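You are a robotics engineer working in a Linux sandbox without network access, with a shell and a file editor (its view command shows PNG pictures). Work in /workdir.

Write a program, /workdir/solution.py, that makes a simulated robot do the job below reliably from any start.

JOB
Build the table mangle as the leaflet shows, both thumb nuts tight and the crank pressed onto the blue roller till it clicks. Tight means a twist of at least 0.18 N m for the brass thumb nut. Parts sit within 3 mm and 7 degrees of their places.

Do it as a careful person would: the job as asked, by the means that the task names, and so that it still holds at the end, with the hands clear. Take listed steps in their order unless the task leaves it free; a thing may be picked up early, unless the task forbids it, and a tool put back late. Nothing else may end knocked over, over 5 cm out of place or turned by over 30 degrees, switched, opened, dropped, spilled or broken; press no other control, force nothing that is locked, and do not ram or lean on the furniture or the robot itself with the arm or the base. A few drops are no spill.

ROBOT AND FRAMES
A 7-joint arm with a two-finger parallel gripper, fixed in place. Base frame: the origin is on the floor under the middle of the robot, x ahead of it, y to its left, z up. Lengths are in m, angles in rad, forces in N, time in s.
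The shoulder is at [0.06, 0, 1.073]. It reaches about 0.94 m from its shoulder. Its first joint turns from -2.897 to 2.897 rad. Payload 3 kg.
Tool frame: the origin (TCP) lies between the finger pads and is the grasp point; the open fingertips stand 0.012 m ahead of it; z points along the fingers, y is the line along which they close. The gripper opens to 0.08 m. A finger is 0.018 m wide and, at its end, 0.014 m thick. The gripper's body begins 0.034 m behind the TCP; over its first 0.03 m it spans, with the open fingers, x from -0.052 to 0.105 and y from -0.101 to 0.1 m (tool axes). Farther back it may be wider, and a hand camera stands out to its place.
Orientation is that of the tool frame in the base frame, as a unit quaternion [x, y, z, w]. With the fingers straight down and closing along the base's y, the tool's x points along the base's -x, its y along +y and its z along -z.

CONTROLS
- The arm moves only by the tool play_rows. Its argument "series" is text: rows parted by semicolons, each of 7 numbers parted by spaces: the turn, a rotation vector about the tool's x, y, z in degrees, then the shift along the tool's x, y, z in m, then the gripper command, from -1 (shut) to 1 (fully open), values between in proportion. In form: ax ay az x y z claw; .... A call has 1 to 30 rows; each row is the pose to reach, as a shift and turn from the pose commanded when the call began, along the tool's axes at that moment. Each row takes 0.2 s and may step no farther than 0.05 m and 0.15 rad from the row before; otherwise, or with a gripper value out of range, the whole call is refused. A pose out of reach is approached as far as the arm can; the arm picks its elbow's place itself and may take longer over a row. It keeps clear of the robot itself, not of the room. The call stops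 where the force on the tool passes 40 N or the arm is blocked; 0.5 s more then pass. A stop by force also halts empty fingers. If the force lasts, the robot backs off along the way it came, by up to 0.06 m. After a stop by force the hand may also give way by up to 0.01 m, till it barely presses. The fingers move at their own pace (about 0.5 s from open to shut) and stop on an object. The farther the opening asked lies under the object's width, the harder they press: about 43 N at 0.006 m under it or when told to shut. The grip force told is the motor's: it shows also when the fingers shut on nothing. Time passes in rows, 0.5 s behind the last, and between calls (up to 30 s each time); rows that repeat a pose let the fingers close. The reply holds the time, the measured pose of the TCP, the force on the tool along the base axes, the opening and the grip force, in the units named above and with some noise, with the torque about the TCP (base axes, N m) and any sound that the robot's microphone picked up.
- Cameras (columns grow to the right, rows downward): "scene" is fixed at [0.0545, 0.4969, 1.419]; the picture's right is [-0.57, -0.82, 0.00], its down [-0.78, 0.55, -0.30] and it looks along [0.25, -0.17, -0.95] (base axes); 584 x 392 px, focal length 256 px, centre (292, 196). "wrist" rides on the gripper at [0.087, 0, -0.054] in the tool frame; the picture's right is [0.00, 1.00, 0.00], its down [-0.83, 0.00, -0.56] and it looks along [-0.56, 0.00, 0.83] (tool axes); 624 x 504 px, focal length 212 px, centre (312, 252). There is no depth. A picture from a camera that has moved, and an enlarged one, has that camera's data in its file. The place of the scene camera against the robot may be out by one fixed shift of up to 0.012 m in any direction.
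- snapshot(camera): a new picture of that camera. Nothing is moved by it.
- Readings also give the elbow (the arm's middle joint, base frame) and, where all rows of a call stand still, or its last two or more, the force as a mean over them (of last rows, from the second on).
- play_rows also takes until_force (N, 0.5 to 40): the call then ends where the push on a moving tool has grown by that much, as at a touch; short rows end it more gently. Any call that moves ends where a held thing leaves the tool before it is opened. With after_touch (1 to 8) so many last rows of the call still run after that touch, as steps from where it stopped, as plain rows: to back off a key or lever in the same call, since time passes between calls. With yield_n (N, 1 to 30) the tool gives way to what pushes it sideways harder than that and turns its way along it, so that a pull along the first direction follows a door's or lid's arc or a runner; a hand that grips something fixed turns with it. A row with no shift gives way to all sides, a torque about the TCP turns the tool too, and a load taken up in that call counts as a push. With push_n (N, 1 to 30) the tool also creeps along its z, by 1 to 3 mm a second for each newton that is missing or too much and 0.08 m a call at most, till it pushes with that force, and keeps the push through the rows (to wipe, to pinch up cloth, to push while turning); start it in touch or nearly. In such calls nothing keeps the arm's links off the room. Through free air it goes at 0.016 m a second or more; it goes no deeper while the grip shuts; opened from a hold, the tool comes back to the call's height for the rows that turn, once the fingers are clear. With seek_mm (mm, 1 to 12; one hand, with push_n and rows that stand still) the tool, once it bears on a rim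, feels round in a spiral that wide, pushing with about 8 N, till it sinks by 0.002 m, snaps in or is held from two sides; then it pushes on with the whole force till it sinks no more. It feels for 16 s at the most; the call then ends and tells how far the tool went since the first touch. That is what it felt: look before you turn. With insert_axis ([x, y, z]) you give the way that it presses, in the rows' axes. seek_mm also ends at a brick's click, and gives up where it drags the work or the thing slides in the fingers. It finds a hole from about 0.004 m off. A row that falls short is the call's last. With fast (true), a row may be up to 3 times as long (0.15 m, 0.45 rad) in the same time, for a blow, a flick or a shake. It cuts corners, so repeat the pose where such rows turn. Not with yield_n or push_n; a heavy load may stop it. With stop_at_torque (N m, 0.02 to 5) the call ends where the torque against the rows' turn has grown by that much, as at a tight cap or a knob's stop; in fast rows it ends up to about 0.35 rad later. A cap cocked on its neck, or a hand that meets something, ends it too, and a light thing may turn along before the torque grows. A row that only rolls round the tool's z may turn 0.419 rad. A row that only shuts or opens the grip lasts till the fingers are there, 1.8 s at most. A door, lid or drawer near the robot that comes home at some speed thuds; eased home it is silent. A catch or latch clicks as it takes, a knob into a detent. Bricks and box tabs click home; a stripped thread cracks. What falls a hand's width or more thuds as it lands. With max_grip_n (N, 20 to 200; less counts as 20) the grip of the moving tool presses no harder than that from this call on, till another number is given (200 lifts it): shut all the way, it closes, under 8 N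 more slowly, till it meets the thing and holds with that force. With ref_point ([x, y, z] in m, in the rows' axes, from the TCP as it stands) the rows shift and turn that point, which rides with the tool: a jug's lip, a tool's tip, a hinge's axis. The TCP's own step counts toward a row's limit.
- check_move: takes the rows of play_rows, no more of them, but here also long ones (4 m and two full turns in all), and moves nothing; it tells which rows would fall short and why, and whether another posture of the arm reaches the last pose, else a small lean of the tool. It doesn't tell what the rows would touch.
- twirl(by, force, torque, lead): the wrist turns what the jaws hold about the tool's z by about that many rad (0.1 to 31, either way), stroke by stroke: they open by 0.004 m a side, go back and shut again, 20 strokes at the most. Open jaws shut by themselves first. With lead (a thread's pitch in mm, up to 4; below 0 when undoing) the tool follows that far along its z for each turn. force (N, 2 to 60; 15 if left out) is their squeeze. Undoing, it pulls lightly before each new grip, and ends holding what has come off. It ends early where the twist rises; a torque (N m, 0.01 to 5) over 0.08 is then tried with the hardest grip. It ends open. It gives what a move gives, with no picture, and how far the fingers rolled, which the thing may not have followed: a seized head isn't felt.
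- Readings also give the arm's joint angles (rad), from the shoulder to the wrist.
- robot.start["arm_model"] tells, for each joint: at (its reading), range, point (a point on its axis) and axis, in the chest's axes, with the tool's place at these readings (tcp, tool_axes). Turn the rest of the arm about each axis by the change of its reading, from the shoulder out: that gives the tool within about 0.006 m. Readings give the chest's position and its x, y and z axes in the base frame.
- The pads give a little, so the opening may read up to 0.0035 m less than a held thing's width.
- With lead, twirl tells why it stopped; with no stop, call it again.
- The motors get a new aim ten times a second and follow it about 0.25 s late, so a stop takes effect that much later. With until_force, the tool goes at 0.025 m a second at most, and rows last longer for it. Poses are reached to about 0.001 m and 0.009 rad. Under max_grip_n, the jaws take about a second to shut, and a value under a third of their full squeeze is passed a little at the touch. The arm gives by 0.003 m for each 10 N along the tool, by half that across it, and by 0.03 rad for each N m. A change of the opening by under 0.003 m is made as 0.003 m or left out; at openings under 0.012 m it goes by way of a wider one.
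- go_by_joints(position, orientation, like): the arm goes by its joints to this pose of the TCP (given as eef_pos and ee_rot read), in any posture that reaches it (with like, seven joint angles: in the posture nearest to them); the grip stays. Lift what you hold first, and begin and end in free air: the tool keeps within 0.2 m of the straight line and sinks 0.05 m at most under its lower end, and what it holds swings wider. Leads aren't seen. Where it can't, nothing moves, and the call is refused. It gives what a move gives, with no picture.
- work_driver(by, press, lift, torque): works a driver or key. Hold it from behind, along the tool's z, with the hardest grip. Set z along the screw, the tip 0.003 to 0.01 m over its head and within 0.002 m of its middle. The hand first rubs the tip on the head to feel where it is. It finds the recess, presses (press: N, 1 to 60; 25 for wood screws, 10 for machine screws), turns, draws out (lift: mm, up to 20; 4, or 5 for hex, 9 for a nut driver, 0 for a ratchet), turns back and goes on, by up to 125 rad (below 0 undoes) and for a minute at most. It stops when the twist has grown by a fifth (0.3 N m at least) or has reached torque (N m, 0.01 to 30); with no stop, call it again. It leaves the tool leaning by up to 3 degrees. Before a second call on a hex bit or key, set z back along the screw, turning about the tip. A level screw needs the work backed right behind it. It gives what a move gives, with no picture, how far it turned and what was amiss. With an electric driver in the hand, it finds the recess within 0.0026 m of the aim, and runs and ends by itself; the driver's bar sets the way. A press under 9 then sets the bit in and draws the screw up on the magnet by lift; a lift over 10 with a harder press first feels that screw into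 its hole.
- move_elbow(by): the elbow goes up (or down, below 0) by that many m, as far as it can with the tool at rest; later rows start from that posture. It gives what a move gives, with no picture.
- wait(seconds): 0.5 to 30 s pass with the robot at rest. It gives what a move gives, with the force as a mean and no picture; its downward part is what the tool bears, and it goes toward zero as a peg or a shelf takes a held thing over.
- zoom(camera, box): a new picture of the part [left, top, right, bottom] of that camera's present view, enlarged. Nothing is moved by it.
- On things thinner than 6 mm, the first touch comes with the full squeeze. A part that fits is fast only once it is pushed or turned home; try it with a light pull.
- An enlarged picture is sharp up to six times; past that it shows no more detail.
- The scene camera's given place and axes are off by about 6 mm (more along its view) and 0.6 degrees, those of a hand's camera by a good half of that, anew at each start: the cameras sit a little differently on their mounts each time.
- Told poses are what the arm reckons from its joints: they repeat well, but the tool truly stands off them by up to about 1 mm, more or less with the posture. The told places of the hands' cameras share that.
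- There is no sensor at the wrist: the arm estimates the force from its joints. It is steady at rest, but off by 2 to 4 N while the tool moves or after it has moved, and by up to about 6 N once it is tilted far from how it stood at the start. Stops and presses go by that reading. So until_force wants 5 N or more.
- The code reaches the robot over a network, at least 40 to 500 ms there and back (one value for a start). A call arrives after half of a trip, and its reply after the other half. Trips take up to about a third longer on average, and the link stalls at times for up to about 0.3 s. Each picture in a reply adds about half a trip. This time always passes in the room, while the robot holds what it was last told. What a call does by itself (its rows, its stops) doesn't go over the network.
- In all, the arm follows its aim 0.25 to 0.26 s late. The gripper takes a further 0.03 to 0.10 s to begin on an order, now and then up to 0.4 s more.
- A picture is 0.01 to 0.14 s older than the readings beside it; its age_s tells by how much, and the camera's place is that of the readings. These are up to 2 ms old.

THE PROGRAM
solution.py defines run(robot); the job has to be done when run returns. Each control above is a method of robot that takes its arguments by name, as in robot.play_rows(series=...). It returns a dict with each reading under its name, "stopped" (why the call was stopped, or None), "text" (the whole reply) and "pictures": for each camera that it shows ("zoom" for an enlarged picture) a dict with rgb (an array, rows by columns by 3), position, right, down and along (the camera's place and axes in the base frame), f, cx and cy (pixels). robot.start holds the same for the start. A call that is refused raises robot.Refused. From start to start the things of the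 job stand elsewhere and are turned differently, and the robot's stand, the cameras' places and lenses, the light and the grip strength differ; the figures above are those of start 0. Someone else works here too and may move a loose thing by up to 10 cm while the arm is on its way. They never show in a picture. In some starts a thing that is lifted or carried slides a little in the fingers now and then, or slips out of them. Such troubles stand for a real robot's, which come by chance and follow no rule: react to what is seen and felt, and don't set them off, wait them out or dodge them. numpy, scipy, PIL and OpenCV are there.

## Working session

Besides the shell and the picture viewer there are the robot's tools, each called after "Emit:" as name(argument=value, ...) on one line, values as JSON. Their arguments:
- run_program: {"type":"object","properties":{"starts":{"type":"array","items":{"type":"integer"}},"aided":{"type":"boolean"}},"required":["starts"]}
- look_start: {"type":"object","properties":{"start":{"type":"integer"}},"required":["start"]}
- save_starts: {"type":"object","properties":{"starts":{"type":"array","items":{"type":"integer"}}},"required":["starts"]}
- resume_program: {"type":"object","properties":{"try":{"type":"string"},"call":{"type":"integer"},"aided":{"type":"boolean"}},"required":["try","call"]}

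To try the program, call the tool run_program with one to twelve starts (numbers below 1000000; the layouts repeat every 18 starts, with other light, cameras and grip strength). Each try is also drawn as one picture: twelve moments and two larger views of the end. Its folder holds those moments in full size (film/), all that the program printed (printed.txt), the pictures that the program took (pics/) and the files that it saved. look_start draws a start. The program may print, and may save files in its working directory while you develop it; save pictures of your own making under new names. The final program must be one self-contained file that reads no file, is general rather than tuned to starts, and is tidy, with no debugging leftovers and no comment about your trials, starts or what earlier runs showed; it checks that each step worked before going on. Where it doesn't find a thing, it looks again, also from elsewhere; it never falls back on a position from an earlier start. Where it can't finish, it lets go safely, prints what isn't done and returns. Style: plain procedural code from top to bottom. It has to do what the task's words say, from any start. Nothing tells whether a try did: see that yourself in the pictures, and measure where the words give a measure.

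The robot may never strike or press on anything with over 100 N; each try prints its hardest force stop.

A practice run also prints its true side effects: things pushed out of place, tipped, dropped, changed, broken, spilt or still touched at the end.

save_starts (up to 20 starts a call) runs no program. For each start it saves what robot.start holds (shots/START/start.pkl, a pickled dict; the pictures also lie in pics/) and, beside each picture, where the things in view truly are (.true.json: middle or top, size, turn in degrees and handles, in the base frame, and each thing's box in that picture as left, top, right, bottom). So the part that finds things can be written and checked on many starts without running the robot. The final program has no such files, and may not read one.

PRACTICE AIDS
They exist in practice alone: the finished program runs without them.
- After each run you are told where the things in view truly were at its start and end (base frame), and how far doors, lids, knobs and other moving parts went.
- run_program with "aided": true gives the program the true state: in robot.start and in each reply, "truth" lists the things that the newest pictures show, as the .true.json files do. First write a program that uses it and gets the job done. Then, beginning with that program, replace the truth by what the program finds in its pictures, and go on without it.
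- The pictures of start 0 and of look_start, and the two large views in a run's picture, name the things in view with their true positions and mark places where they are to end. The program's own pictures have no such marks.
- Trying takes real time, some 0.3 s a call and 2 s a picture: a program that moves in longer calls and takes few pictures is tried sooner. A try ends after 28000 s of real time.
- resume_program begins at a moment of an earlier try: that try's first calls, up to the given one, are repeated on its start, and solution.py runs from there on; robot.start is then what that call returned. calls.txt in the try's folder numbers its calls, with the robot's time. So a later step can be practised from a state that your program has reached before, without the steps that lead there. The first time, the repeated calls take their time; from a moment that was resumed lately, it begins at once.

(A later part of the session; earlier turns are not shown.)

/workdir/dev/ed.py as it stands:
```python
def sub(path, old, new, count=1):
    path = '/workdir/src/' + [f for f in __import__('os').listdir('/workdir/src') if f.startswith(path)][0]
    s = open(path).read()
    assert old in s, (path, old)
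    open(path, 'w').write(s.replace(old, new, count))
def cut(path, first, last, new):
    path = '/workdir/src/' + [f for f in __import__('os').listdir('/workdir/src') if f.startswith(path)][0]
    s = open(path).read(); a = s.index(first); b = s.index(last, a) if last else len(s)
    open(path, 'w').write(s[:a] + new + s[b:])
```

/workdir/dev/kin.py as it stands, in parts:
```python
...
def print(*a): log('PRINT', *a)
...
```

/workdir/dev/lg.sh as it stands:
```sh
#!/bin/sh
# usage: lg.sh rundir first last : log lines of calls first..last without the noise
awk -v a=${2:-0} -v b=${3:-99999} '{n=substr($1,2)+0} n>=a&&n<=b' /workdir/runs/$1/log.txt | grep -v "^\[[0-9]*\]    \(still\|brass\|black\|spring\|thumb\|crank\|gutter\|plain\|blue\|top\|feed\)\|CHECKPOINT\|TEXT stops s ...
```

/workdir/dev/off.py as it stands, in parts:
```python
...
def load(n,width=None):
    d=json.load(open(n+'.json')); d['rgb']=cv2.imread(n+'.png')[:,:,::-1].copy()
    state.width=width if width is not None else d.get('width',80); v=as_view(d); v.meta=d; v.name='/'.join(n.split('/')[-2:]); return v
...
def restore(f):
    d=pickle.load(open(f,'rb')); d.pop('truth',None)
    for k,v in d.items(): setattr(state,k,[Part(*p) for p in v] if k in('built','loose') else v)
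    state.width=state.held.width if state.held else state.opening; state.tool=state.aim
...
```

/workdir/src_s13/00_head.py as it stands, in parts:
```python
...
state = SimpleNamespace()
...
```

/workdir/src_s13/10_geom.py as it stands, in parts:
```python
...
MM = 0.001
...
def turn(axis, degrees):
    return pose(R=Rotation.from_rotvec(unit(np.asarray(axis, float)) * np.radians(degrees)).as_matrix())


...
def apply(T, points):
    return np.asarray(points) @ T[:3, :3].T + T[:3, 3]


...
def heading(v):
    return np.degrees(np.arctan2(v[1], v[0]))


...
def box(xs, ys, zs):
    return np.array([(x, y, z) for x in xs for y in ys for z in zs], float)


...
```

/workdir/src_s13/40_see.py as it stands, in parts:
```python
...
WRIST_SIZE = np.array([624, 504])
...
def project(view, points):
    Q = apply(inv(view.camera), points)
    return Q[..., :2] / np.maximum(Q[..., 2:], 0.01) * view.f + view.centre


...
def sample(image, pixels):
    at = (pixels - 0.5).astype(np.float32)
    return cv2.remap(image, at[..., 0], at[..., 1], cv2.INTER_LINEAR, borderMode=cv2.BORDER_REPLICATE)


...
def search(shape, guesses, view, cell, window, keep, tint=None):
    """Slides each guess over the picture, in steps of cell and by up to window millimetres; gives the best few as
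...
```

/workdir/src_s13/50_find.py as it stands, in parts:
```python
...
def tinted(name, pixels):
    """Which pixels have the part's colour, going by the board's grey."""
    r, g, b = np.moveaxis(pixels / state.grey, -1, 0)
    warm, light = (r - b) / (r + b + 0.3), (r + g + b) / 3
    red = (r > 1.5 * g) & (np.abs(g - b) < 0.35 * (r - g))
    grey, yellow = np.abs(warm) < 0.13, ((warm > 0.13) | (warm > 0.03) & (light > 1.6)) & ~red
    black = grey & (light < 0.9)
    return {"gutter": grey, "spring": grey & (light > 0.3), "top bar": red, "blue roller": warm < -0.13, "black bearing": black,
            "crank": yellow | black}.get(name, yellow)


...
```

```bash
cd /workdir && cat src/00_head.py src/40_see.py src/15_parts.py && cat dev/off.py dev/devlib.py
```

```text
"""Builds the table mangle step by step, as its leaflet shows."""

from functools import cache
from itertools import chain, islice, product
from types import SimpleNamespace

import cv2
import numpy as np
from scipy.cluster.vq import kmeans2
from scipy.ndimage import median_filter
from scipy.optimize import least_squares
from scipy.spatial import ConvexHull
from scipy.spatial.transform import Rotation

state = SimpleNamespace()


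class Trouble(Exception):
    """A step did not go as it should."""


class Part:
    """A part of the mangle and its pose."""

    def __init__(self, name, T):
        self.name, self.T = name, T

# ---------------------------------------------------------------- pictures, and fitting shapes to their edges

WRIST_SIZE = np.array([624, 504])


@cache
def hand_shapes(opening):
    pads, fingers = hand_solids(opening)
    return make_shape(pads, 0.8), make_shape(fingers, 2.5)


def as_view(picture):
    """A picture with its camera's pose; for the hand's camera that is set right by the measured mount."""
    axes = Rotation.from_matrix(np.c_[picture["right"], picture["down"], picture["along"]]).as_matrix()
    told = pose(picture["position"], axes)
    tool = told @ inv(CAMERA)
    pads, fingers = hand_shapes(round(state.width, 1))
    return SimpleNamespace(rgb=picture["rgb"], soft=cv2.GaussianBlur(picture["rgb"].astype(np.float32), (0, 0), 0.8),
                           told=told, camera=told @ state.mount, tool=tool, f=picture["f"], pads=pads,
                           centre=np.array([picture["cx"], picture["cy"]]), screens=[(fingers, tool), (BODY, tool)])


def project(view, points):
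    Q = apply(inv(view.camera), points)
    return Q[..., :2] / np.maximum(Q[..., 2:], 0.01) * view.f + view.centre


def rays_to_height(view, pixels, z):
    """Where the pixels' rays meet the level z."""
    flat = (np.asarray(pixels) - view.centre) / view.f
    ray = np.concatenate([flat, np.ones_like(flat[..., :1])], -1) @ view.camera[:3, :3].T
    return view.camera[:3, 3] + ray * (z - view.camera[2, 3]) / np.minimum(ray[..., 2:], -0.02)


def sample(image, pixels):
    at = (pixels - 0.5).astype(np.float32)
    return cv2.remap(image, at[..., 0], at[..., 1], cv2.INTER_LINEAR, borderMode=cv2.BORDER_REPLICATE)


def inside(view, pixels, border=4):
    return ((pixels > border) & (pixels < np.array(view.rgb.shape[1::-1]) - border)).all(-1)


def photo(points, margin=8):
    """A picture of the hand's camera, enlarged so that it just holds the points and a margin in millimetres."""
    Q = apply(inv(state.tool @ CAMERA @ state.mount), np.reshape(points, (-1, 3)))
    scale = state.focal / np.maximum(Q[:, 2:], 0.03)
    pixels = Q[:, :2] * scale + WRIST_SIZE / 2
    low = np.clip((pixels - margin * MM * scale).min(0), 0, WRIST_SIZE)
    high = np.clip((pixels + margin * MM * scale).max(0), 0, WRIST_SIZE)
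    half = WRIST_SIZE / 2 * np.clip(((high - low) / WRIST_SIZE).max(), 1 / 6, 0.95)
    middle = np.clip((low + high) / 2, half, WRIST_SIZE - half)
    reply = state.robot.zoom(camera="wrist", box=[int(round(v)) for v in (*(middle - half), *(middle + half))])
    return as_view(reply["pictures"]["zoom"])


def edge_points(shape, T, view, screens):
    """The shape's edge points that show: in the camera's frame, in pixels, and their normals in the picture."""
    index = seen_edges(shape, T, view.camera[:3, 3], screens)
    to_camera = inv(view.camera) @ T
    Q = apply(to_camera, shape["p"][index])
    flat = Q[:, :2] / np.maximum(Q[:, 2:], 0.01)
    along = shape["along"][index] @ to_camera[:3, :3].T
    normal = unit(along[:, :2] - flat * along[:, 2:])[:, ::-1] * [-1, 1]
    pixels = flat * view.f + view.centre
    keep = inside(view, pixels) & (Q[:, 2] > 0.02)
    return Q[keep], pixels[keep], normal[keep]


def nearest_edges(view, pixels, normal, reach):
    """How many pixels along its normal each point lies from a picture edge, and that edge's contrast."""
    steps = np.arange(-reach - 2, reach + 3)
    across = pixels[:, None] + steps[None, :, None] * normal[:, None]
    sideways = normal[:, None, ::-1] * [-1, 1]
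    profile = sum(sample(view.soft, across + k * sideways) for k in (-2, 0, 2)) / 3
    slope = np.linalg.norm(profile[:, 2:] - profile[:, :-2], axis=2) / 2
    before, here, after = slope[:, :-2], slope[:, 1:-1], slope[:, 2:]
    contrast = ((here >= before) & (here > after)) * here / (profile[:, 2:-2].mean(2) + 25)
    best = (np.minimum(contrast, 0.15) * np.exp(-0.5 * (steps[2:-2] / (0.6 * reach)) ** 2)).argmax(1)
    pick = np.arange(len(best)), best
    between = 0.5 * (before - after)[pick] / np.minimum((before - 2 * here + after)[pick], -1e-6)
    return steps[2:-2][best] + np.clip(between, -0.5, 0.5), contrast[pick]


def trust(mm, degrees, axes=np.eye(3)):
    """The weight of a belief about a pose that holds to so many millimetres and degrees along the axes."""
    spread = np.r_[np.broadcast_to(mm, 3) * MM, np.radians(np.broadcast_to(degrees, 3))]
    both_axes = np.kron(np.eye(2), axes[:3, :3])
    return both_axes @ np.diag(spread ** -2.0) @ both_axes.T


def fit(shape, T, views, belief, reaches=(3, 2, 1.5, 1, 0.7, 0.5), screens=(), anchor=None):
    """Draws a shape onto the edges in the views, searching so many millimetres round it in turn.
    Gives the pose, the share of the shape's edge points that lie on a picture edge, and the pose's weight."""
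    anchor = T if anchor is None else anchor
    for reach_mm in reaches:
        H, b, hits = np.zeros((6, 6)), np.zeros(6), [np.zeros(5)]
        for view in views:
            Q, pixels, normal = edge_points(shape, T, view, [*view.screens, *screens])
            if len(Q) < 5:
                continue
            per_mm = view.f * MM / np.median(Q[:, 2])
            reach = max(3, int(reach_mm * per_mm))
            offset, contrast = nearest_edges(view, pixels, normal, reach)
            rate = np.c_[normal, -(normal * Q[:, :2]).sum(1) / Q[:, 2]] * (view.f / Q[:, 2:]) @ view.camera[:3, :3].T
            J = np.c_[rate, np.cross(apply(view.camera, Q) - T[:3, 3], rate)]
            weight = np.clip((contrast - 0.01) / 0.04, 0, 1) / (1 + (offset / (0.4 * reach)) ** 2) / 4
            H += J.T @ (J * weight[:, None])
            b += J.T @ (weight * offset)
            hits.append(np.clip((contrast - 0.015) / 0.03, 0, 1) * (np.abs(offset) < max(1.3, 0.4 * per_mm)))
        T = nudge(T, np.linalg.solve(H + belief, b + belief @ gap(anchor, T)))
    return T, np.concatenate(hits).mean(), H


def best_fit(shape, guesses, views, belief, reaches, screens=()):
    return max((fit(shape, T, views, belief, reaches, screens) for T in guesses), key=lambda result: result[1])


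def silhouette(view, shape, T):
    mask = np.zeros(view.rgb.shape[:2], np.uint8)
    for solid in shape["solids"]:
        pixels = np.clip(project(view, apply(T, solid)) - 0.5, -4000, 4000)
        cv2.fillConvexPoly(mask, cv2.convexHull(np.int32(pixels * 8)), 1, shift=3)
    return mask


def edge_maps(view, shrink):
    """For eight directions of an edge's normal, how surely one lies at each pixel of the shrunk picture."""
    small = cv2.resize(view.rgb.astype(np.float32), None, fx=1 / shrink, fy=1 / shrink, interpolation=cv2.INTER_AREA)
    small = cv2.GaussianBlur(small, (0, 0), 0.8)
    down, right = np.gradient(small, axis=(0, 1))
    a = np.arange(8)[:, None, None, None] * np.pi / 8
    slope = np.linalg.norm(np.cos(a) * right + np.sin(a) * down, axis=3)
    return np.clip((slope / (small.mean(2) + 25) - 0.02) / 0.08, 0, 1) * (slope / (slope.max(0) + 1e-6)) ** 6


def search(shape, guesses, view, cell, window, keep, tint=None):
    """Slides each guess over the picture, in steps of cell and by up to window millimetres; gives the best few as
    (score, pose). With a tint, the pixels of the right colour, the shape's first solid has to lie on those."""
    middle, body = shape["corners"].mean(0), shape["solids"][0]
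    core = 0.3 * body.mean(0) + 0.7 * body[::1 + len(body) // 12]
    if not guesses:
        return []
    per_mm = view.f * MM / np.median([apply(inv(view.camera) @ T, middle)[2] for T in guesses[::7]])
    shrink = max(1, cell * per_mm)
    reach = int(window * per_mm / shrink) + 1
    maps = edge_maps(view, shrink)
    tint = np.ones_like(maps[0]) if tint is None else cv2.resize(np.float32(tint), maps.shape[:0:-1])
    maps = np.pad([*maps, tint], ((0, 0), (reach + 1,) * 2, (reach + 1,) * 2)).astype(np.float32)
    slides = np.mgrid[-reach:reach + 1, -reach:reach + 1].reshape(2, -1).T

    def slid(layers, pixels):
        column, row = (pixels / shrink).astype(int).T + reach + 1
        at = np.ravel_multi_index((layers, row, column), maps.shape, mode="clip")
        return maps.take(at[:, None] + slides @ [1, maps.shape[2]], mode="clip").mean(0)

    found = []
    for T in guesses:
        _, pixels, normal = edge_points(shape, T, view, ())
        if len(pixels) < 20:
            continue
        some = np.linspace(0, len(pixels) - 1, min(len(pixels), 90)).astype(int)
        direction = np.round(np.arctan2(normal[some, 1], normal[some, 0]) * 8 / np.pi).astype(int) % 8
        scores = slid(direction, pixels[some]) * (0.2 + 0.8 * slid(8, project(view, apply(T, core))))
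        centre = apply(T, middle)
        moved = rays_to_height(view, project(view, centre) + slides[scores.argmax()] * shrink, centre[2])
        found.append((scores.max(), pose(moved - centre) @ T))
    return sorted(found, key=lambda item: -item[0])[:keep]

# ---------------------------------------------------------------- the mangle's parts and the hand, in millimetres
# The frame's x runs along the rollers toward the crank, its y away from the feed shelf, its z up from the work board.

FLIP_X, FLIP_Y, HALF_TURN = np.array([-1, 1, 1]), np.array([1, -1, 1]), np.array([-1, -1, 1])
ENDS = -1, 1
UPRIGHT_X = 100
STUD_Y = 20
STUD_TOP = 158
POST_TOP = 134
BASE_SPAN = np.array([(-118, 118), (-68, 50)])
BASE_HEIGHT = 12


def frame_solids():
    base = np.vstack([box(*BASE_SPAN, (0, 10.5)), box(*BASE_SPAN + [1.5, -1.5], (BASE_HEIGHT,))])
    post = prism(0, (94.1, 105.9), [(7.45, 30), (27.9, 30), (27.9, 110), (12.1, 110), (7.45, 104.5)])
    half = [box((94.1, 105.9), (-27.9, 27.9), (12, 30)), *both(post, FLIP_Y),
            *both(box((94.1, 105.9), (12.1, 27.9), (110, POST_TOP)), FLIP_Y),
            lathe(2, (UPRIGHT_X, -STUD_Y), [(POST_TOP, 2.95), (STUD_TOP - 1, 2.95), (STUD_TOP, 2)], 20),
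            box((-60, 60), (29.3, 33), (12, 16.2))]
    pins = both(lathe(2, (65, -52), [(12, 3.95), (28.5, 3.95), (29.5, 3)], 20), FLIP_X)
    return [base] + half + [s * HALF_TURN for s in half] + pins


def holder_solids():
    """The pegs and chocks on the work board."""
    pegs = [lathe(2, at, [(0, r), (16, r)], 8, np.pi / 8) for *at, r in (
        (-230, -62.5, 4.8), (-170, -62.5, 4.8), (-325, -222.5, 4.3), (-195, -222.5, 4.3), (270, -182.5, 5.4))]
    chocks = [box((x - 2.6, x + 2.6), (-144.5, -120.5), (0, 4)) for x in (-361.3, -338.7, -301.3, -278.7)]
    cradles = [box((x - 6.5, x + 6.5), (y - 22, y + 22), (0, 8)) for x in (255, 375) for y in (-62, 13)]
    return pegs + chocks + cradles + [box((324, 334), (-195, -170), (0, 16))]


def bearing_solids():
    flange = prism(1, (-13.9, 13.9), [(6.9, 14), (11.5, 14), (11.5, 0), (8.3, 0), (6.9, 1.5)])
    return both(flange, FLIP_X) + [box((-6.9, 6.9), (-6.95, 6.95), (0, 14))]


def roller_solids(right_end):
    return [lathe(0, (0, 0), [(-85.4, 17), (-83.4, 19), (83.4, 19), (85.4, 17)]),
            lathe(0, (0, 0), [(-116, 6.2), (-115.3, 6.9), (right_end - 0.7, 6.9), (right_end, 6.2)], 24)]


def gutter_shape():
    """The gutter's long walls mirror the board, so of these only the foot and the outline of the rim count."""
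    side = prism(0, (-92, 92), [(24.2, 4.3), (27.9, 4.3), (27.9, 14), (24.8, 14)])
    end = prism(1, (-27.9, 27.9), [(88.3, 4.3), (92, 4.3), (92, 14), (89.9, 14)])
    shape = make_shape([box((-92, 92), (-27.9, 27.9), (0, 4.3)), *both(side, FLIP_Y), *both(end, FLIP_X)], 3)
    shape["sharp"] = (shape["p"][:, 2] < 8 * MM) | (np.abs(shape["p"][:, 0]) > 91.5 * MM)
    return trimmed(shape, lambda x, y, z, axis: (axis == 1) | (axis == 0) & (z > 1))


def hand_solids(opening):
    y = opening / 2
    tip = [(s * (4.1 + 4.7 * np.cos(a)), 7.3 + 4.7 * np.sin(a)) for s in (1, -1) for a in np.radians(range(0, 91, 18))]
    outline = [(-8.8, -5.7), (8.8, -5.7)] + tip
    knee = prism(0, (-10.5, 10.5), [(y + 8, -5.7), (y + 15, -5.7), (y + 26, -22), (y + 26, -34), (y + 11, -34)])
    pads = both(prism(1, (y, y + 9.4), outline), FLIP_Y)
    return pads, both(prism(1, (y, y + 14.3), outline), FLIP_Y) + both(knee, FLIP_Y)


FRAME = make_shape(frame_solids(), 3)
ROUGH_FRAME = make_shape(frame_solids(), 14)
HOLDERS = make_shape(holder_solids(), 3)
BOARD_SPAN = np.array([(-410, 470), (-282.5, 57.5)])
BOARD_HEIGHT = 9
BOARD = make_shape([box(*BOARD_SPAN, (-BOARD_HEIGHT, 0))], 8)
TABLE = make_shape([box((-900, 900), (-330, 600), (-60, -BOARD_HEIGHT))], 20)
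WALLS = [make_shape([box(xs, (-1200, 600), (-60, 900))], 300) for xs in ((-660, -560), (580, 680))]
BASKETS = make_shape([box((350, 620), (125, 400), (-9, 90)), box((-580, -340), (165, 460), (-9, 50))], 20)
LEAFLET = make_shape([prism(0, (-210, 210), [(0, 0), (140, 265), (143, 263), (4, 0)])], 8)
LEAFLET_STAND = make_shape([prism(0, (-214, 214), [(-4, 0), (138, 269), (194, 269), (194, 0)])], 20)
PALM = make_shape([
    np.vstack([box((-19.5, 19.5), (-96, 96), (-34,)), box((-21, 21), (-103, 103), (-42, -110)),
               box((-32, 32), (-15, 15), (-95, -110))]),
    box((-52, -31), (-17, 17), (-85, -48)),
    prism(1, (-14, 14), [(100, -50), (117, -72), (95, -88), (77, -66)]),
    prism(1, (-5, 5), [(85, -70), (90, -82), (30, -108), (25, -96)]),
    lathe(2, (0, 0), [(-108, 46), (-260, 46)], 10),
    box((-66, 0), (-95, 0), (-145, -110)), box((-10, 10), (40, 110), (-132, -90))], 5)
BODY = make_shape([PALM["solids"][0] / MM], 20)
CAMERA = pose([0.0864, 0, -0.0537], Rotation.from_matrix(
    [[0, -0.8268, -0.5624], [1, 0, 0], [0, -0.5624, 0.8268]]).as_matrix())

SHAPES = {
    "gutter": gutter_shape(),
    "brass bearing": make_shape(bearing_solids() + both(prism(0, (-6.7, 6.7), [(2, 14), (6.9, 14), (6.9, 15.8)]),
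                                                        FLIP_Y), 1.2),
    "plain roller": make_shape(roller_solids(116), 2.5),
    "blue roller": make_shape(roller_solids(124.4) + [lathe(0, (0, 0), [(124.4, 5.4), (138.4, 5.4), (139.4, 4.4)], 24)],
                              2.5),
    "black bearing": trimmed(make_shape(bearing_solids() + [lathe(2, (0, 0), [(14, 4.5), (22.8, 4.5), (24, 3.3)], 24)],
                                        1.2), lambda x, y, z, axis: (z > 0.1) | (np.abs(x) > 6.9)),
    "spring": make_shape([lathe(2, (0, 0), [(0, 7.6), (1.2, 8.5), (22.8, 8.5), (24, 7.6)], 24)], 1.2,
                         [((0, 0, 24), Z, 6.2), ((0, 0, 0), -Z, 6.2)]),
    "top bar": make_shape([box((-112, 112), (-29, 29), (0, 7.8)),
                           prism(1, (-6.7, 6.7), [(-60, 7.8), (60, 7.8), (40, 25.9), (-40, 25.9)])], 2.5,
                          [((s * UPRIGHT_X, -s * STUD_Y, z), n, 3.7) for s in (1, -1) for z, n in ((7.8, Z), (0, -Z))]),
    "thumb nut": make_shape([lathe(2, (0, 0), [(5, 13), (16, 13)], 12), lathe(2, (0, 0), [(0, 8), (5, 8)], 24)], 1.2,
                            [((0, 0, 16), Z, 3.25), ((0, 0, 0), -Z, 3.25)]),
    "feed shelf": make_shape([box((-84.9, 84.9), (-21.9, 21.9), (49.8, 55.9)),
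                              *both(lathe(2, (65, 0), [(0, 8), (49.8, 8)], 24), FLIP_X)], 2.5),
    "crank": make_shape([lathe(0, (0, 0), [(0, 11), (16, 11)], 24),
                         prism(0, (16, 21.8), [(-10.5, -10.6), (-10.5, 10.6), (67, -7.9), (67, 7.9)]),
                         lathe(0, (58, 0), [(21.8, 6), (32, 9.1), (58, 9.5), (64, 6)], 24)], 1.5,
                        [((0, 0, 0), -X, 5.7)]),
}
for part_shape in SHAPES.values():
    part_shape["filling"] = filling_of(part_shape)
COIL_OUTLINE = make_shape([lathe(2, (0, 0), [(-0.4, 7), (1.8, 9), (22.2, 9), (24.4, 7)], 24)], 1.2)
COIL_OUTLINE["sharp"][:] = False
TOP_COIL = make_shape([lathe(2, (0, 0), [(20, 7), (21, 8.5)])], 0.7)
import sys,json,glob,os,time,pickle
for f in sorted(glob.glob('/workdir/src/[0-8]*.py')): exec(compile(open(f).read(),f,'exec'))
np.set_printoptions(precision=2,suppress=True,linewidth=190)
_s=pickle.load(open('/workdir/shots/0/start.pkl','rb'))
state.arm={k:np.array(v) for k,v in _s['arm_model'].items()}; state.arm['chest']=np.array(_s['chest position']); state.shoulder=state.arm['chest']+state.arm['point'][0]
state.mount=np.eye(4); state.focal=212; state.leaflet=[]
def load(n,width=None):
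    d=json.load(open(n+'.json')); d['rgb']=cv2.imread(n+'.png')[:,:,::-1].copy()
    state.width=width if width is not None else d.get('width',80); v=as_view(d); v.meta=d; v.name='/'.join(n.split('/')[-2:]); return v
def true_frame(d):
    f=[t for t in json.load(open(d+'/truth.json')) if 'frame' in t['name']][0]
    return pose([*f['centre'][:2],.729])@turn(Z,f['yaw'])@shift(0,9,0)
def use(d):
    state.mount,state.frame=np.load(f'/workdir/dev/cal/{os.path.basename(d)}.npy')
def overlay(v,items,screens=()):
    im=v.rgb[:,:,::-1].copy()
    for shape,T in items:
        Q,px,n=edge_points(shape,T,v,[*v.screens,*screens])
        for p in px: cv2.circle(im,tuple(int(round(x*8)) for x in p-.5),7,(0,255,0),-1,cv2.LINE_AA,3)
    cv2.putText(im,getattr(v,'name',''),(4,16),0,.55,(0,255,255),1); return im
def sheet(ims,cols,sc=1,out='/workdir/dev/t.png'):
    ims=[cv2.resize(i,None,fx=sc,fy=sc,interpolation=cv2.INTER_AREA) for i in ims]
    h=max(i.shape[0] for i in ims); w=max(i.shape[1] for i in ims)
    ims=[np.pad(i,((0,h-i.shape[0]),(0,w-i.shape[1]),(0,0))) for i in ims]
    while len(ims)%cols: ims.append(ims[0]*0)
    cv2.imwrite(out,np.vstack([np.hstack(ims[i:i+cols]) for i in range(0,len(ims),cols)]))
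def g6(A,B): d=gap(A,B); return np.r_[d[:3]/MM,np.degrees(d[3:])]
NAME={'mangle gutter':'gutter','drive roller':'blue roller','coil spring':'spring','mangle top bar':'top bar','brass thumb nut':'thumb nut','black roller crank':'crank'}
def truths(d):
    out=[]
    for t in json.load(open(d+'/truth.json')):
        n=NAME.get(t['name'],t['name'])
        if n in SHAPES: out.append((n,np.array(t['centre']),t))
    return out
def mosaic(d,i):
    a,b=load(f'{d}/survey{i}0'),load(f'{d}/survey{i}1'); f=a.f*.75
    def span(v): return (np.array([[0,0],[624,504]])-v.centre)/v.f
    lo=np.minimum(span(a)[0],span(b)[0]); hi=np.maximum(span(a)[1],span(b)[1]); lo[0]=max(span(a)[0,0],span(b)[0,0]); hi[0]=min(span(a)[1,0],span(b)[1,0])
    size=((hi-lo)*f).astype(int); g=np.stack(np.meshgrid(np.arange(size[0]),np.arange(size[1])),-1)+.5; flat=g/f+lo
    im=sample(a.rgb,flat*a.f+a.centre); pb=flat*b.f+b.centre; m=inside(b,pb,0)&~inside(a,flat*a.f+a.centre,0); im[m]=sample(b.rgb,pb)[m]
    state.width=80; v=as_view(dict(a.meta,rgb=im,f=f,cx=-lo[0]*f,cy=-lo[1]*f)); v.name=f'{d[-2:]}/{i}'; return v
def log(*a): print(*a)
def restore(f):
    d=pickle.load(open(f,'rb')); d.pop('truth',None)
    for k,v in d.items(): setattr(state,k,[Part(*p) for p in v] if k in('built','loose') else v)
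    state.width=state.held.width if state.held else state.opening; state.tool=state.aim
def paths(f):
    for l in open(f):
        q0,aim,ser,q1=json.loads(l); aim=np.array(aim)
        rows=[np.array(r.split(),float) for r in ser.split(';')]
        yield np.array(q0),[aim@pose(r[3:6],Rotation.from_rotvec(np.radians(r[:3])).as_matrix()) for r in rows],np.array(q1)
def seen_log(*a): pass
def show(*a): pass
def keep_views(*a): pass
def built_log(*a): pass
def checkpoint(*a): pass
def zoom_file(run, call):
    zs=[int(l.split()[0]) for l in open(f'{run}/replies.txt') if l.split()[1]=='zoom']
    return sorted(glob.glob(f'{run}/pics/*zoom*.png'),key=lambda f:int(os.path.basename(f).split('_')[0]))[zs.index(call)][:-4]

# ---- dev helpers
import json, os, time
np.set_printoptions(precision=2, suppress=True, linewidth=190)
TRUTH = []; CP = None
NAME = {'mangle gutter':'gutter','drive roller':'blue roller','coil spring':'spring','mangle top bar':'top bar','brass thumb nut':'thumb nut','black roller crank':'crank'}
def g6(A, B): d = gap(A, B); return np.r_[d[:3] / MM, np.degrees(d[3:])].round(1)
def log(*a):
    with open('log.txt', 'a') as f: print('[%d]' % getattr(state, 'calls', 0), *a, file=f)
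def show(view, shape, T, back=0):
    im = view.rgb[:, :, ::-1].copy()
    if shape is not None:
        for p in edge_points(SHAPES[shape] if isinstance(shape, str) else shape, T, view, view.screens)[1]:
            cv2.circle(im, tuple(int(round(x * 8)) for x in p - .5), 7, (0, 255, 0), -1, cv2.LINE_AA, 3)
    cv2.imwrite('s%03d.jpg' % (state.calls - back), im)
def keep_view(v, name, **extra):
    cv2.imwrite(name + '.png', v.rgb[:, :, ::-1])
    json.dump(dict(position=v.told[:3,3].tolist(), right=v.told[:3,0].tolist(), down=v.told[:3,1].tolist(), along=v.told[:3,2].tolist(), f=v.f, cx=v.centre[0], cy=v.centre[1], width=state.width, **extra), open(name + '.json', 'w'))
def keep_views(views, name):
    for i, v in enumerate(views): keep_view(v, '%s%03d_%d' % (name, state.calls, i))
    checkpoint(quiet=True)
def checkpoint(quiet=False):
    import pickle
    d = {k: getattr(state, k) for k in ('mount','frame','aim','opening','focal','arm','shoulder','grey','calls','way_back','faults','surveys','unfound','joints','failed','leaflet','board') if hasattr(state, k)}
    d.update(built=[(p.name, p.T) for p in state.built], loose=[(p.name, p.T) for p in state.loose], held=state.held, truth=TRUTH, slipped=state.slipped and (state.slipped.name, state.slipped.T))
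    pickle.dump(d, open('cp%03d.pkl' % state.calls, 'wb'))
    if not quiet: log('CHECKPOINT cpu %.0f' % time.process_time())
def nearest_truth(p, name=None):
    ts = [t for t in TRUTH if t['call'] >= state.calls - 2 and t['n'] in SHAPES and name in (None, t['n'])]
    return min(ts, key=lambda t: np.linalg.norm(t['centre'] - p)) if ts else None
def seen_log(best, score, spot, views):
    p = centre_of(best) if best else spot; t = nearest_truth(p)
    log('match', best and best.name, '%.2f' % score, on_board(p).round(), best and 'lean %.0f' % lean_of(best.name, best.T), t and 'truth %s T%d %s' % (t['n'], t['tilt'], ((p - t['centre']) / MM).round(1)))
    show(views[1], best and best.name, best and best.T)
    if not best or score < .7 or (t and t['n'] != best.name): keep_views(views, 'close')
def built_log(part, step, rel, share, views, T, frame):
    t = nearest_truth(centre_of(part), part.name); o = offset_of(rel, step); F = [u for u in TRUTH if 'frame' in u['n']]
    tr = ''
    if t and F:
        R = state.frame[:3, :3]; tr = 'truth %s T%d' % ((((np.array(t['centre']) - F[0]['centre']) @ R) / MM + [0, -9, 79] - apply(step.place, middle_of(part.name)) / MM).round(1), t['tilt'])
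    log('SITS %s %.2f' % (part.name, share), o[0].round(1), '%.1f' % o[1], tr, 'frame', g6(inv(state.frame) @ frame @ step.place, step.place)[:3]); show(views[1], part.name, T)
    if share < .6: keep_views(views, 'sits')
class Spy:
    def __init__(s, r): s.r = r; s.start = r.start; s.Refused = r.Refused; state.calls = 0; s.eat(r.start)
    def eat(s, rep):
        for t in rep.get('truth') or []:
            n = NAME.get(t['name'], t['name'])
            TRUTH[:] = [u for u in TRUTH if not (u['n'] == n and (n not in SMALL or np.linalg.norm(np.subtract(u['centre'], t['centre'])) < .01))] + [dict(t, n=n, call=state.calls)]
        return rep
    def __getattr__(s, n):
        def f(**k):
            state.calls += 1; rep = s.eat(getattr(s.r, n)(**k))
            with open('replies.txt', 'a') as g: print(state.calls, n, {a: b for a, b in k.items() if a != 'series'}, rep['text'].replace('\n', ' | ') if n != 'zoom' else '', file=g)
            if n != 'zoom':
                tail = rep['text'].split('chest axes')[-1].partition('\n')[2].replace('\n', ' | ')
                tail = ' | '.join(t for t in tail.split(' | ') if not t.startswith('stops so far'))
                if tail and n != 'twirl' and not ('until_force' in k and tail.startswith('stopped in row') and 'grown' in tail and 'heard' not in tail): log('   TEXT', tail[:200])
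            return rep
        return f
def resume(robot):
    import pickle, base64
    d = pickle.loads(base64.b64decode(CP))
    vars(state).update(robot=robot, heard='', unfound=None, slipped=None, failed=[]); note(robot.start)
    TRUTH[:] = d.pop('truth', TRUTH); d.pop('joints', None)
    for k, v in d.items(): setattr(state, k, [Part(*p) for p in v] if k in ('built', 'loose') else v and Part(*v) if k == 'slipped' else v)
def report():
    log('END', state.faults, 'cpu %.0f' % time.process_time(), 't', state.reply['t'])
```

```bash
cd /workdir && ls runs/042_start133 | grep -v '^s[0-9]' | head -80; cat dev/reg.py; echo ------; cat dev/reg2.py; echo -----; cat dev/sp_data.py; nproc; free -g
```

```text
calls.txt
close026_0.json
close026_0.png
close026_1.json
close026_1.png
close055_0.json
close055_0.png
close055_1.json
close055_1.png
close065_0.json
close065_0.png
close065_1.json
close065_1.png
close069_0.json
close069_0.png
close069_1.json
close069_1.png
close073_0.json
close073_0.png
close073_1.json
close073_1.png
close077_0.json
close077_0.png
close077_1.json
close077_1.png
close082_0.json
close082_0.png
close082_1.json
close082_1.png
close111_0.json
close111_0.png
close111_1.json
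close111_1.png
close115_0.json
close115_0.png
close115_1.json
close115_1.png
close119_0.json
close119_0.png
close119_1.json
close119_1.png
close123_0.json
close123_0.png
close123_1.json
close123_1.png
close128_0.json
close128_0.png
close128_1.json
close128_1.png
close239_0.json
close239_0.png
close239_1.json
close239_1.png
close243_0.json
close243_0.png
close243_1.json
close243_1.png
close254_0.json
close254_0.png
close254_1.json
close254_1.png
close258_0.json
close258_0.png
close258_1.json
close258_1.png
close268_0.json
close268_0.png
close268_1.json
close268_1.png
close272_0.json
close272_0.png
close272_1.json
close272_1.png
close282_0.json
close282_0.png
close282_1.json
close282_1.png
close286_0.json
close286_0.png
close286_1.json
exec(open('/workdir/dev/sp_data.py').read())
def log(*a): LOG.append(' '.join(map(str,a)))
import random, collections
print({n:len(s['filling']) for n,s in SHAPES.items()})
cs=[c for c in cases('match','runs/03[567]_start*') if c.got==c.true]
random.seed(1); random.shuffle(cs); by=collections.defaultdict(list)
for c in cs: by[c.true].append(c)
half=int(sys.argv[1]); N=int(sys.argv[2])
for n in sorted(by)[half::2]:
    out=[]
    for c in by[n][:N]:
        views=enter(c); LOG=[]; state.surveys=1
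        state.loose=[p for p in state.loose if not(p.name==n and np.linalg.norm(centre_of(p)-c.spot)<.03)]
        m,s=best_match([n],c.spot,views)
        out.append('%.2f>%.2f'%(c.score,s)+('' if m and np.linalg.norm(centre_of(m)-c.spot)<.002 else '!%s/%d'%(c.run,c.call)))
    print(n,*out,flush=True)
------
exec(open('/workdir/dev/sp_data.py').read())
def log(*a): LOG.append(' '.join(map(str,a)))
import random, collections
cs=[c for c in cases('match','runs/03[3-7]_start*') if c.true in ('brass bearing','black bearing','thumb nut') and c.tilt>10 and np.linalg.norm(c.delta[:2])<14 and (c.got in(c.true,'None'))]
half=int(sys.argv[1]); print(len(cs)); bad=0; t=time.time()
for c in cs[half::2]:
    n=c.true; views=enter(c); LOG=[]; state.surveys=1
    state.loose=[p for p in state.loose if not(p.name==n and np.linalg.norm(centre_of(p)-c.truth)<.03)]
    m,s=best_match([n],c.spot+[.003,-.003,0],views)
    if not m or np.linalg.norm(centre_of(m)-c.truth)>.002 or abs(lean_of(n,m.T)-c.tilt)>4 or s<c.score-.1:
        bad+=1; print(c.run,c.call,n,c.tilt,'was',c.score,'now %.2f'%s,m and (centre_of(m)-c.truth)/MM,LOG,flush=True)
print('bad',bad,'of',len(cs[half::2]),'%.0fs'%(time.time()-t))
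-----
exec(open('/workdir/dev/off.py').read())
import re
def cases(pattern, runs='runs/0[23][0-9]_*'):
    out=[]
    for d in sorted(glob.glob('/workdir/'+runs)):
        if not os.path.exists(d+'/log.txt') or not os.path.exists(d+'/replies.txt'): continue
        cps=sorted((int(re.search(r'cp(\d+)',f).group(1)),f) for f in glob.glob(d+'/cp*.pkl'))
        zs=[int(l.split()[0]) for l in open(d+'/replies.txt') if len(l.split())>1 and l.split()[1]=='zoom']
        files=sorted(glob.glob(d+'/pics/*zoom*.png'),key=lambda f:int(os.path.basename(f).split('_')[0]))
        if len(files)!=len(zs): continue
        seen=set()
        for l in open(d+'/log.txt'):
            m=re.match(r'\[(\d+)\] match (.*?) (\d\.\d\d) \[(.*?)\] .*truth (.*) T(\d+) \[(.*?)\]',l)
            if not m or not re.search(pattern,l): continue
            c=int(m.group(1))
            if c in seen or c not in zs: continue
            seen.add(c); k=zs.index(c); cp=[f for n,f in cps if n<=c and n>12] 
            if not cp: continue
            out.append(SimpleNamespace(run=os.path.basename(d),call=c,got=m.group(2),score=float(m.group(3)),p=np.array(m.group(4).split(),float),true=m.group(5),tilt=int(m.group(6)),delta=np.array(m.group(7).split(),float),cp=cp[-1],pics=[files[k-1][:-4],files[k][:-4]]))
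    return out
def enter(c):
    state.board=None; state.held=None; state.grey=None; state.opening=80
    restore(c.cp)
    if state.board is None: state.board=state.frame
    if not isinstance(state.leaflet,list): state.leaflet=[]
    c.spot=apply(state.board,c.p*MM); c.truth=c.spot-c.delta*MM
    state.loose=[p for p in state.loose if np.linalg.norm(centre_of(p)-c.truth)>0.015 or c.true=='feed shelf']
    views=[load(f,80) for f in c.pics]
    if state.grey is None:
        later=[pickle.load(open(f,'rb')).get('grey') for f in glob.glob(os.path.dirname(c.cp)+'/cp*.pkl')]
        state.grey=next(g for g in later if g is not None)
    return views
2
               total        used        free      shared  buff/cache   available
Mem:               3           0           3           0           0           3
Swap:              0           0           0
```

```bash
cd /workdir && sh dev/lg.sh 042_start133 0 130 170 | head -120
```

```text
[2] overview -0.25173027188917096 0 0.7884899749378681
[12] calibrated [0.88 0.79 0.78 0.69 0.78] chi 14 [-2.5  0.1  3.2  0.3 -0.1 -0.2]
[12] calibrated [0.87 0.79 0.77 0.69 0.78] chi 12 [-2.5  0.1  3.2  0.3 -0.1 -0.2]
[12] leaflet 0.89 [150.9 -51.8  -8.9   0.    0.   -8.8] [ 49.07 151.79  -8.97]
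[12] ===== 0 gutter
[18] frame in survey 0.79 [-0.2  0.4 -0.2  0.   0.1 -0.1]
[18]    large gutter 0.98 [  -1. -182.    7.]
[18]    large feed shelf 0.93 [-230. -181.   28.]
[18]    large top bar 0.88 [-246.   55.   13.]
[18]    large blue roller 0.86 [327. -61.  18.]
[18]    large plain roller 0.49 [-107. -295.   10.]
[18] survey, large done; missing ['brass bearing', 'brass bearing', 'black bearing', 'black bearing', 'spring', 'spring', 'thumb nut', 'thumb nut', 'crank']
[18] spot [ 257. -185.    8.] len 104 area 2797 [] ['brass bearing', 'black bearing', 'spring', 'thumb nut', 'crank']
[22] match crank 0.74 [ 266. -191.   11.] lean 0 truth crank T89 [-0.2  0.2  0.5]
[22] spot [315.  16.   8.] len 248 area 1430 [] ['black bearing', 'spring']
[26] match None 0.50 [315.  16.   8.] None truth plain roller T90 [  2.4  -0.1 -11.3]
[26] spot [-131. -148.    8.] len 37 area 1272 [] ['black bearing', 'spring']
[30] match black bearing 0.96 [-133. -147.   12.] lean 0 truth black bearing T0 [ 0.6  0.7 -0.5]
[30] spot [-103. -255.    8.] len 39 area 1243 [] ['brass bearing', 'black bearing', 'spring', 'thumb nut']
[34] match thumb nut 0.96 [-102. -260.    8.] lean 0 truth thumb nut T0 [-0.2  0.6 -0.1]
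[34] spot [  34. -254.    8.] len 35 area 1234 [] ['brass bearing', 'black bearing', 'spring', 'thumb nut']
[38] match brass bearing 0.89 [  35. -255.    8.] lean 0 truth brass bearing T0 [0.8 0.4 0.9]
[38] spot [-313. -190.    8.] len 35 area 1190 [] ['brass bearing', 'black bearing', 'spring', 'thumb nut']
[42] match brass bearing 0.90 [-311. -189.    9.] lean 0 truth brass bearing T0 [ 0.1 -0.   1.2]
[42] spot [-369.  -65.    8.] len 37 area 1010 [] ['black bearing', 'spring', 'thumb nut']
[46] match thumb nut 0.97 [-367.  -65.    8.] lean 0 truth thumb nut T0 [ 0.3  0.2 -0. ]
[46] spot [-379. -234.    8.] len 34 area 869 [] ['black bearing', 'spring']
[50] match spring 0.89 [-376. -233.   12.] lean 0 truth spring T0 [ 0.2  0.3 -0.3]
[50] spot [263.  24.   8.] len 140 area 764 [] ['black bearing', 'spring']
[55] match None 0.50 [263.  24.   8.] None truth plain roller T90 [ 11.5  51.5 -11.3]
[55] spot [-304. -105.    8.] len 33 area 742 [] ['black bearing', 'spring']
[60] match black bearing 0.93 [-303. -105.   12.] lean 0 truth black bearing T0 [ 0.   0.7 -0. ]
[60] spot [315.  -7.   8.] len 96 area 656 [] ['spring']
[65] match None 0.50 [315.  -7.   8.] None truth plain roller T90 [-19.8  -0.1 -11.3]
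[65] spot [413.  16.   8.] len 54 area 362 [] ['spring']
[69] match None 0.50 [413.  16.   8.] None truth plain roller T90 [  0.6 -97.9 -11.3]
[69] spot [295.  -7.   8.] len 58 area 320 [] ['spring']
[73] match None 0.50 [295.  -7.   8.] None truth plain roller T90 [-19.8  20.6 -11.3]
[73] spot [217.  14.   8.] len 56 area 293 [] ['spring']
[77] match None 0.50 [217.  14.   8.] None truth plain roller T90 [  2.2  98.3 -11.3]
[77] spot [-267. -271.    8.] len 21 area 186 [] ['spring']
[82] match None 0.50 [-267. -271.    8.] None truth brass bearing T0 [-82.4 -43.3   0.7]
[82] spot [-170.  -62.    8.] len 32 area 137 [] ['spring']
[86] match spring 0.93 [-170.  -62.   12.] lean 0 truth spring T0 [ 0.3  0.7 -0.3]
[86] survey done; missing []
[90] match gutter 0.98 [   0. -181.    9.] lean 0 truth gutter T0 [1.2 0.3 0.4]
[94] match feed shelf 0.77 [-230. -180.   28.] lean 0 truth feed shelf T0 [ 0.5  0.1 -0.7]
[94] grip gutter [47  0 20] [0. 1. 0.] tilt 8 69.4
[97] hover fit 0.03 [-0.4  0.5 -0.2  0.2 -0.  -0.4]
[97] TROUBLE the gutter is no longer where it was
[103] frame in survey 0.78 [-0.5  0.  -0.2  0.   0.1  0.1]
[103]    large gutter 0.98 [  53. -169.    7.]
[107] match gutter 0.94 [  53. -169.    9.] lean 0 truth gutter T0 [-0.4  0.3  0.2]
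[107] survey, large done; missing ['spring']
[107] spot [258.  15.   8.] len 128 area 740 [] ['spring']
[111] match None 0.50 [258.  15.   8.] None truth plain roller T90 [  2.8  56.9 -11.3]
[111] spot [216.  10.   8.] len 43 area 712 [] ['spring']
[115] match None 0.50 [216.  10.   8.] None truth plain roller T90 [ -1.   98.9 -11.3]
[115] spot [314.  -6.   8.] len 95 area 639 [] ['spring']
[119] match None 0.50 [314.  -6.   8.] None truth plain roller T90 [-18.6   1.3 -11.3]
[119] spot [392.  15.   8.] len 100 area 539 [] ['spring']
[123] match None 0.50 [392.  15.   8.] None truth plain roller T90 [  0.8 -77.1 -11.3]
[123] spot [-214. -129.    8.] len 36 area 185 [] ['spring']
[128] match None 0.50 [-214. -129.    8.] None truth feed shelf T0 [ 51.8 -16.7 -20.3]
[128] spot [-174.  -61.    8.] len 31 area 152 [] ['spring']
```

```bash
cd /workdir && cat > dev/col1.py <<'E'
exec(open('/workdir/dev/off.py').read())
import re
def log(*a): pass
rows=[]
for d in sorted(glob.glob('/workdir/runs/0[34][0-9]_start*')):
    w=sorted(glob.glob(d+'/wide0[012]?_0.png'))
    if not w: continue
    c=re.search(r'wide(\d+)',w[0]).group(1)
    cps=sorted(glob.glob(d+'/cp*.pkl'),key=lambda f:int(re.search(r'cp(\d+)',f).group(1)))
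    try:
        restore(f'{d}/cp{c}.pkl'); 
    except Exception as e: continue
    tr=pickle.load(open(f'{d}/cp{c}.pkl','rb')).get('truth',[])
    views=[load(f'{d}/wide{c}_{i}',80) for i in range(3)]
    out=[]
    for n in 'plain roller','feed shelf','brass bearing','thumb nut':
        t=[t for t in tr if t['n']==n]
        if not t: out.append(''); continue
        t=t[0]; p=np.array(t['centre'])
        if n=='plain roller': pts=p+apply(turn(Z,heading(state.board[:,0])),box(range(-60,61,10),(-12,-6,0,6,12),(14,))*MM)
        elif n=='feed shelf': pts=p+box(range(-12,13,4),range(-12,13,4),(28,))*MM
        else: pts=p+box(range(-6,7,3),range(-6,7,3),(7,))*MM
        v=min(views,key=lambda v:np.linalg.norm(project(v,p)-WRIST_SIZE/2))
        px=sample(v.soft,project(v,pts)[None])[0]
        out.append('%s %s t%.2f'%(n[:5],np.median(px,0).round().astype(int),tinted(n,px).mean()))
    print(os.path.basename(d),state.grey.round().astype(int),*out,flush=True)
E
python dev/col1.py 2>&1 | awk '!s[substr($1,5)]++' | cut -c1-170
```

```text
030_start13 [ 95  95 100] plain [194 182 166] t1.00 feed  [186 147  97] t1.00 brass [165 125  57] t1.00 thumb [182 144  59] t1.00
030_start14 [96 99 96] plain [227 226 202] t1.00 feed  [201 166 101] t1.00 brass [206 184  81] t1.00 thumb [195 158  59] t1.00
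030_start4 [82 79 80] plain [216 201 177] t1.00 feed  [196 158  98] t1.00 brass [128  88  27] t1.00 thumb [218 199 124] t1.00
030_start7 [102 108 120] plain [254 253 243] t1.00 feed  [224 198 151] t1.00 brass [210 176  80] t1.00 thumb [211 176  77] t1.00
033_start58 [105 108 105] plain [230 223 196] t0.91 feed  [226 192 122] t1.00 brass [160 118  39] t1.00 thumb [253 254 238] t0.40
033_start61 [109 114 114] plain [244 239 214] t1.00 feed  [211 190 145] t1.00 brass [203 179  96] t0.96 thumb [194 164  65] t1.00
033_start65 [ 92 103 114] plain [215 220 202] t1.00 feed  [221 206 160] t1.00 brass [91 69 22] t1.00 thumb [250 239 139] t1.00
033_start68 [108 113 109] plain [225 223 199] t1.00 feed  [226 187 113] t1.00 brass [210 175  79] t1.00 thumb [221 178  67] t1.00
035_start72 [94 94 98] plain [228 213 193] t1.00 feed  [210 176 125] t1.00 brass [190 148  73] t1.00 thumb [121  72  21] t1.00
035_start74 [97 97 96] plain [222 216 193] t1.00 feed  [203 160  97] t1.00 brass [179 143  62] t1.00 thumb [35 16  4] t1.00
035_start77 [ 96  99 107] plain [232 226 208] t1.00 feed  [211 171 112] t1.00 brass [183 145  61] t1.00 thumb [255 255 214] t1.00
035_start82 [89 93 95] plain [224 219 199] t1.00 feed  [194 167 115] t1.00 brass [193 163  86] t1.00 thumb [190 157  64] t1.00
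035_start83 [97 96 93] plain [250 226 192] t1.00 feed  [240 193 126] t1.00 brass [104  70  20] t1.00 thumb [253 208  93] t1.00
035_start84 [111 109 104] plain [245 231 202] t1.00 feed  [236 187 108] t1.00 brass [198 153  56] t0.96 thumb [180 130  42] t1.00
037_start102 [109 112 110] plain [210 209 185] t1.00 feed  [207 165  98] t1.00 brass [198 163  62] t0.96 thumb [198 157  56] t1.00
037_start105 [107 111 113] plain [248 242 219] t1.00 feed  [231 189 117] t1.00 brass [74 46  7] t1.00 thumb [254 254 254] t0.36
037_start107 [100 106 111] plain [240 242 223] t1.00 feed  [192 171 119] t1.00 brass [194 169  86] t1.00 thumb [203 183  83] t1.00
037_start92 [ 99 101  97] plain [199 193 176] t1.00 feed  [191 159 100] t1.00 brass [185 154  71] t0.96 thumb [32 14  3] t1.00
037_start96 [119 117 110] plain [236 225 201] t0.98 feed  [215 177 111] t1.00 brass [238 211 105] t1.00 thumb [118  66  13] t1.00
037_start98 [111 108 101] plain [254 247 216] t0.37 feed  [209 173 103] t1.00 brass [127  85  21] t1.00 thumb [180 131  43] t1.00
041_start108 [ 99 103 108] plain [205 206 191] t1.00 feed  [198 177 130] t1.00 brass [178 156  76] t1.00 thumb [120  78  24] t1.00
041_start109 [91 93 92] plain [232 223 196] t1.00 feed  [205 173 113] t1.00 brass [179 142  55] t0.96 thumb [149 109  37] t1.00
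041_start111 [91 97 99] plain [209 210 194] t1.00 feed  [178 148  93] t1.00 brass [199 179  91] t1.00 thumb [178 147  59] t1.00
041_start112 [89 87 86] plain [206 194 172] t1.00 feed  [219 179 112] t1.00 brass [151 106  35] t1.00 thumb [249 235 184] t1.00
041_start113 [75 78 78] plain [194 188 166] t1.00 feed  [155 121  74] t1.00 brass [147 114  43] t1.00 thumb [222 213 152] t1.00
041_start115 [ 97 101 102] plain [231 227 205] t1.00 feed  [222 198 148] t1.00 brass [222 197  97] t0.96 thumb [198 161  61] t1.00
041_start117 [ 98 100 103] plain [215 204 184] t1.00 feed  [190 147  93] t1.00 brass [185 140  57] t1.00 thumb [184 140  54] t1.00
041_start118 [82 88 90] plain [207 207 187] t1.00 feed  [195 171 113] t1.00 brass [186 157  67] t1.00 thumb [197 172  74] t1.00
041_start120 [118 119 117] plain [243 235 213] t1.00 feed  [217 177 107] t1.00 brass [204 155  59] t0.96 thumb [181 131  46] t1.00
041_start121 [ 96 103 106] plain [226 222 202] t1.00 feed  [196 161 101] t1.00 brass [190 161  76] t1.00 thumb [175 136  51] t1.00
041_start122 [ 97  99 101] plain [246 235 204] t1.00 feed  [197 158  97] t1.00 brass [200 161  69] t1.00 thumb [186 144  52] t1.00
041_start124 [97 96 94] plain [231 218 192] t1.00 feed  [195 153  93] t1.00 brass [95 62 13] t1.00 thumb [186 140  50] t1.00
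042_start125 [93 97 98] plain [201 193 173] t1.00 feed  [224 192 132] t1.00 brass [203 176  79] t1.00 thumb [229 194  84] t1.00
042_start126 [90 90 89] plain [228 220 193] t1.00 feed  [198 162 101] t1.00 brass [178 143  71] t1.00 thumb [122  70  16] t1.00
042_start127 [102  99  92] plain [235 222 193] t1.00 feed  [212 168 100] t1.00 brass [195 153  62] t1.00 thumb [152 104  33] t1.00
042_start128 [93 94 95] plain [233 222 198] t1.00 feed  [192 154  96] t1.00 brass [188 159  71] t1.00 thumb [44 21  3] t1.00
042_start129 [100 106 117] plain [241 238 222] t1.00 feed  [183 150  98] t1.00 brass [215 194 107] t1.00 thumb [182 147  61] t1.00
042_start130 [92 89 88] plain [228 211 187] t1.00 feed  [218 176 110] t1.00 brass [148 104  41] t1.00 thumb [254 242 182] t1.00
042_start131 [65 65 63] plain [167 157 135] t1.00 feed  [145 112  65] t1.00 brass [129 106  36] t1.00 thumb [196 184 129] t0.96
042_start132 [ 98 101 102] plain [220 216 196] t1.00 feed  [203 167 105] t1.00 brass [225 201  98] t1.00 thumb [70 38  8] t1.00
042_start133 [146 141 136] plain [254 254 251] t0.00 feed  [254 254 205] t1.00 brass [250 241 136] t0.64 thumb [254 227  89] t1.00
042_start134 [73 78 80] plain [193 190 168] t1.00 feed  [177 148  95] t1.00 brass [80 56 18] t1.00 thumb [142 108  37] t1.00
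042_start135 [111 113 111] plain [244 231 207] t1.00 feed  [212 166 105] t1.00 brass [213 165  64] t1.00 thumb [205 155  58] t1.00
```

```bash
cd /workdir && cp -r src src_s14 && python - <<'E'
exec(open('dev/ed.py').read())
sub('50','''    """Which pixels have the part's colour, going by the board's grey."""''','''    """Which pixels have the part's colour, going by the board's grey. A bright light washes yellow out to white."""''')
sub('50','''    grey, yellow = np.abs(warm) < 0.13, ((warm > 0.13) | (warm > 0.03) & (light > 1.6)) & ~red
''','''    washed_out = (pixels[..., 0] > 243) & (pixels[..., 1] > 230)
    grey, yellow = np.abs(warm) < 0.13, ((warm > 0.13) | (warm > 0.03) & (light > 1.6) | washed_out) & ~red
''')
E
python dev/col1.py 2>&1 | awk '!s[substr($1,5)]++' | cut -c1-170 | grep -E 't0\.[0-8]|133'
```

```text
042_start133 [146 141 136] plain [254 254 251] t1.00 feed  [254 254 205] t1.00 brass [250 241 136] t0.96 thumb [254 227  89] t1.00
```

Emit:
save_starts(starts=[1000,1001,1002,1003,1004,1005,1006,1007,1008,1009,1010,1011,1012,1013,1014,1015,1016,1017,1018,1019])

```text
shots/1000: start.pkl, pics/000_scene.true.json, pics/000_wrist.true.json
shots/1001: start.pkl, pics/000_scene.true.json, pics/000_wrist.true.json
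shots/1002: start.pkl, pics/000_scene.true.json, pics/000_wrist.true.json
shots/1003: start.pkl, pics/000_scene.true.json, pics/000_wrist.true.json
shots/1004: start.pkl, pics/000_scene.true.json, pics/000_wrist.true.json
shots/1005: start.pkl, pics/000_scene.true.json, pics/000_wrist.true.json
shots/1006: start.pkl, pics/000_scene.true.json, pics/000_wrist.true.json
shots/1007: start.pkl, pics/000_scene.true.json, pics/000_wrist.true.json
shots/1008: start.pkl, pics/000_scene.true.json, pics/000_wrist.true.json
shots/1009: start.pkl, pics/000_scene.true.json, pics/000_wrist.true.json
shots/1010: start.pkl, pics/000_scene.true.json, pics/000_wrist.true.json
shots/1011: start.pkl, pics/000_scene.true.json, pics/000_wrist.true.json
shots/1012: start.pkl, pics/000_scene.true.json, pics/000_wrist.true.json
shots/1013: start.pkl, pics/000_scene.true.json, pics/000_wrist.true.json
shots/1014: start.pkl, pics/000_scene.true.json, pics/000_wrist.true.json
shots/1015: start.pkl, pics/000_scene.true.json, pics/000_wrist.true.json
shots/1016: start.pkl, pics/000_scene.true.json, pics/000_wrist.true.json
shots/1017: start.pkl, pics/000_scene.true.json, pics/000_wrist.true.json
shots/1018: start.pkl, pics/000_scene.true.json, pics/000_wrist.true.json
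shots/1019: start.pkl, pics/000_scene.true.json, pics/000_wrist.true.json
```

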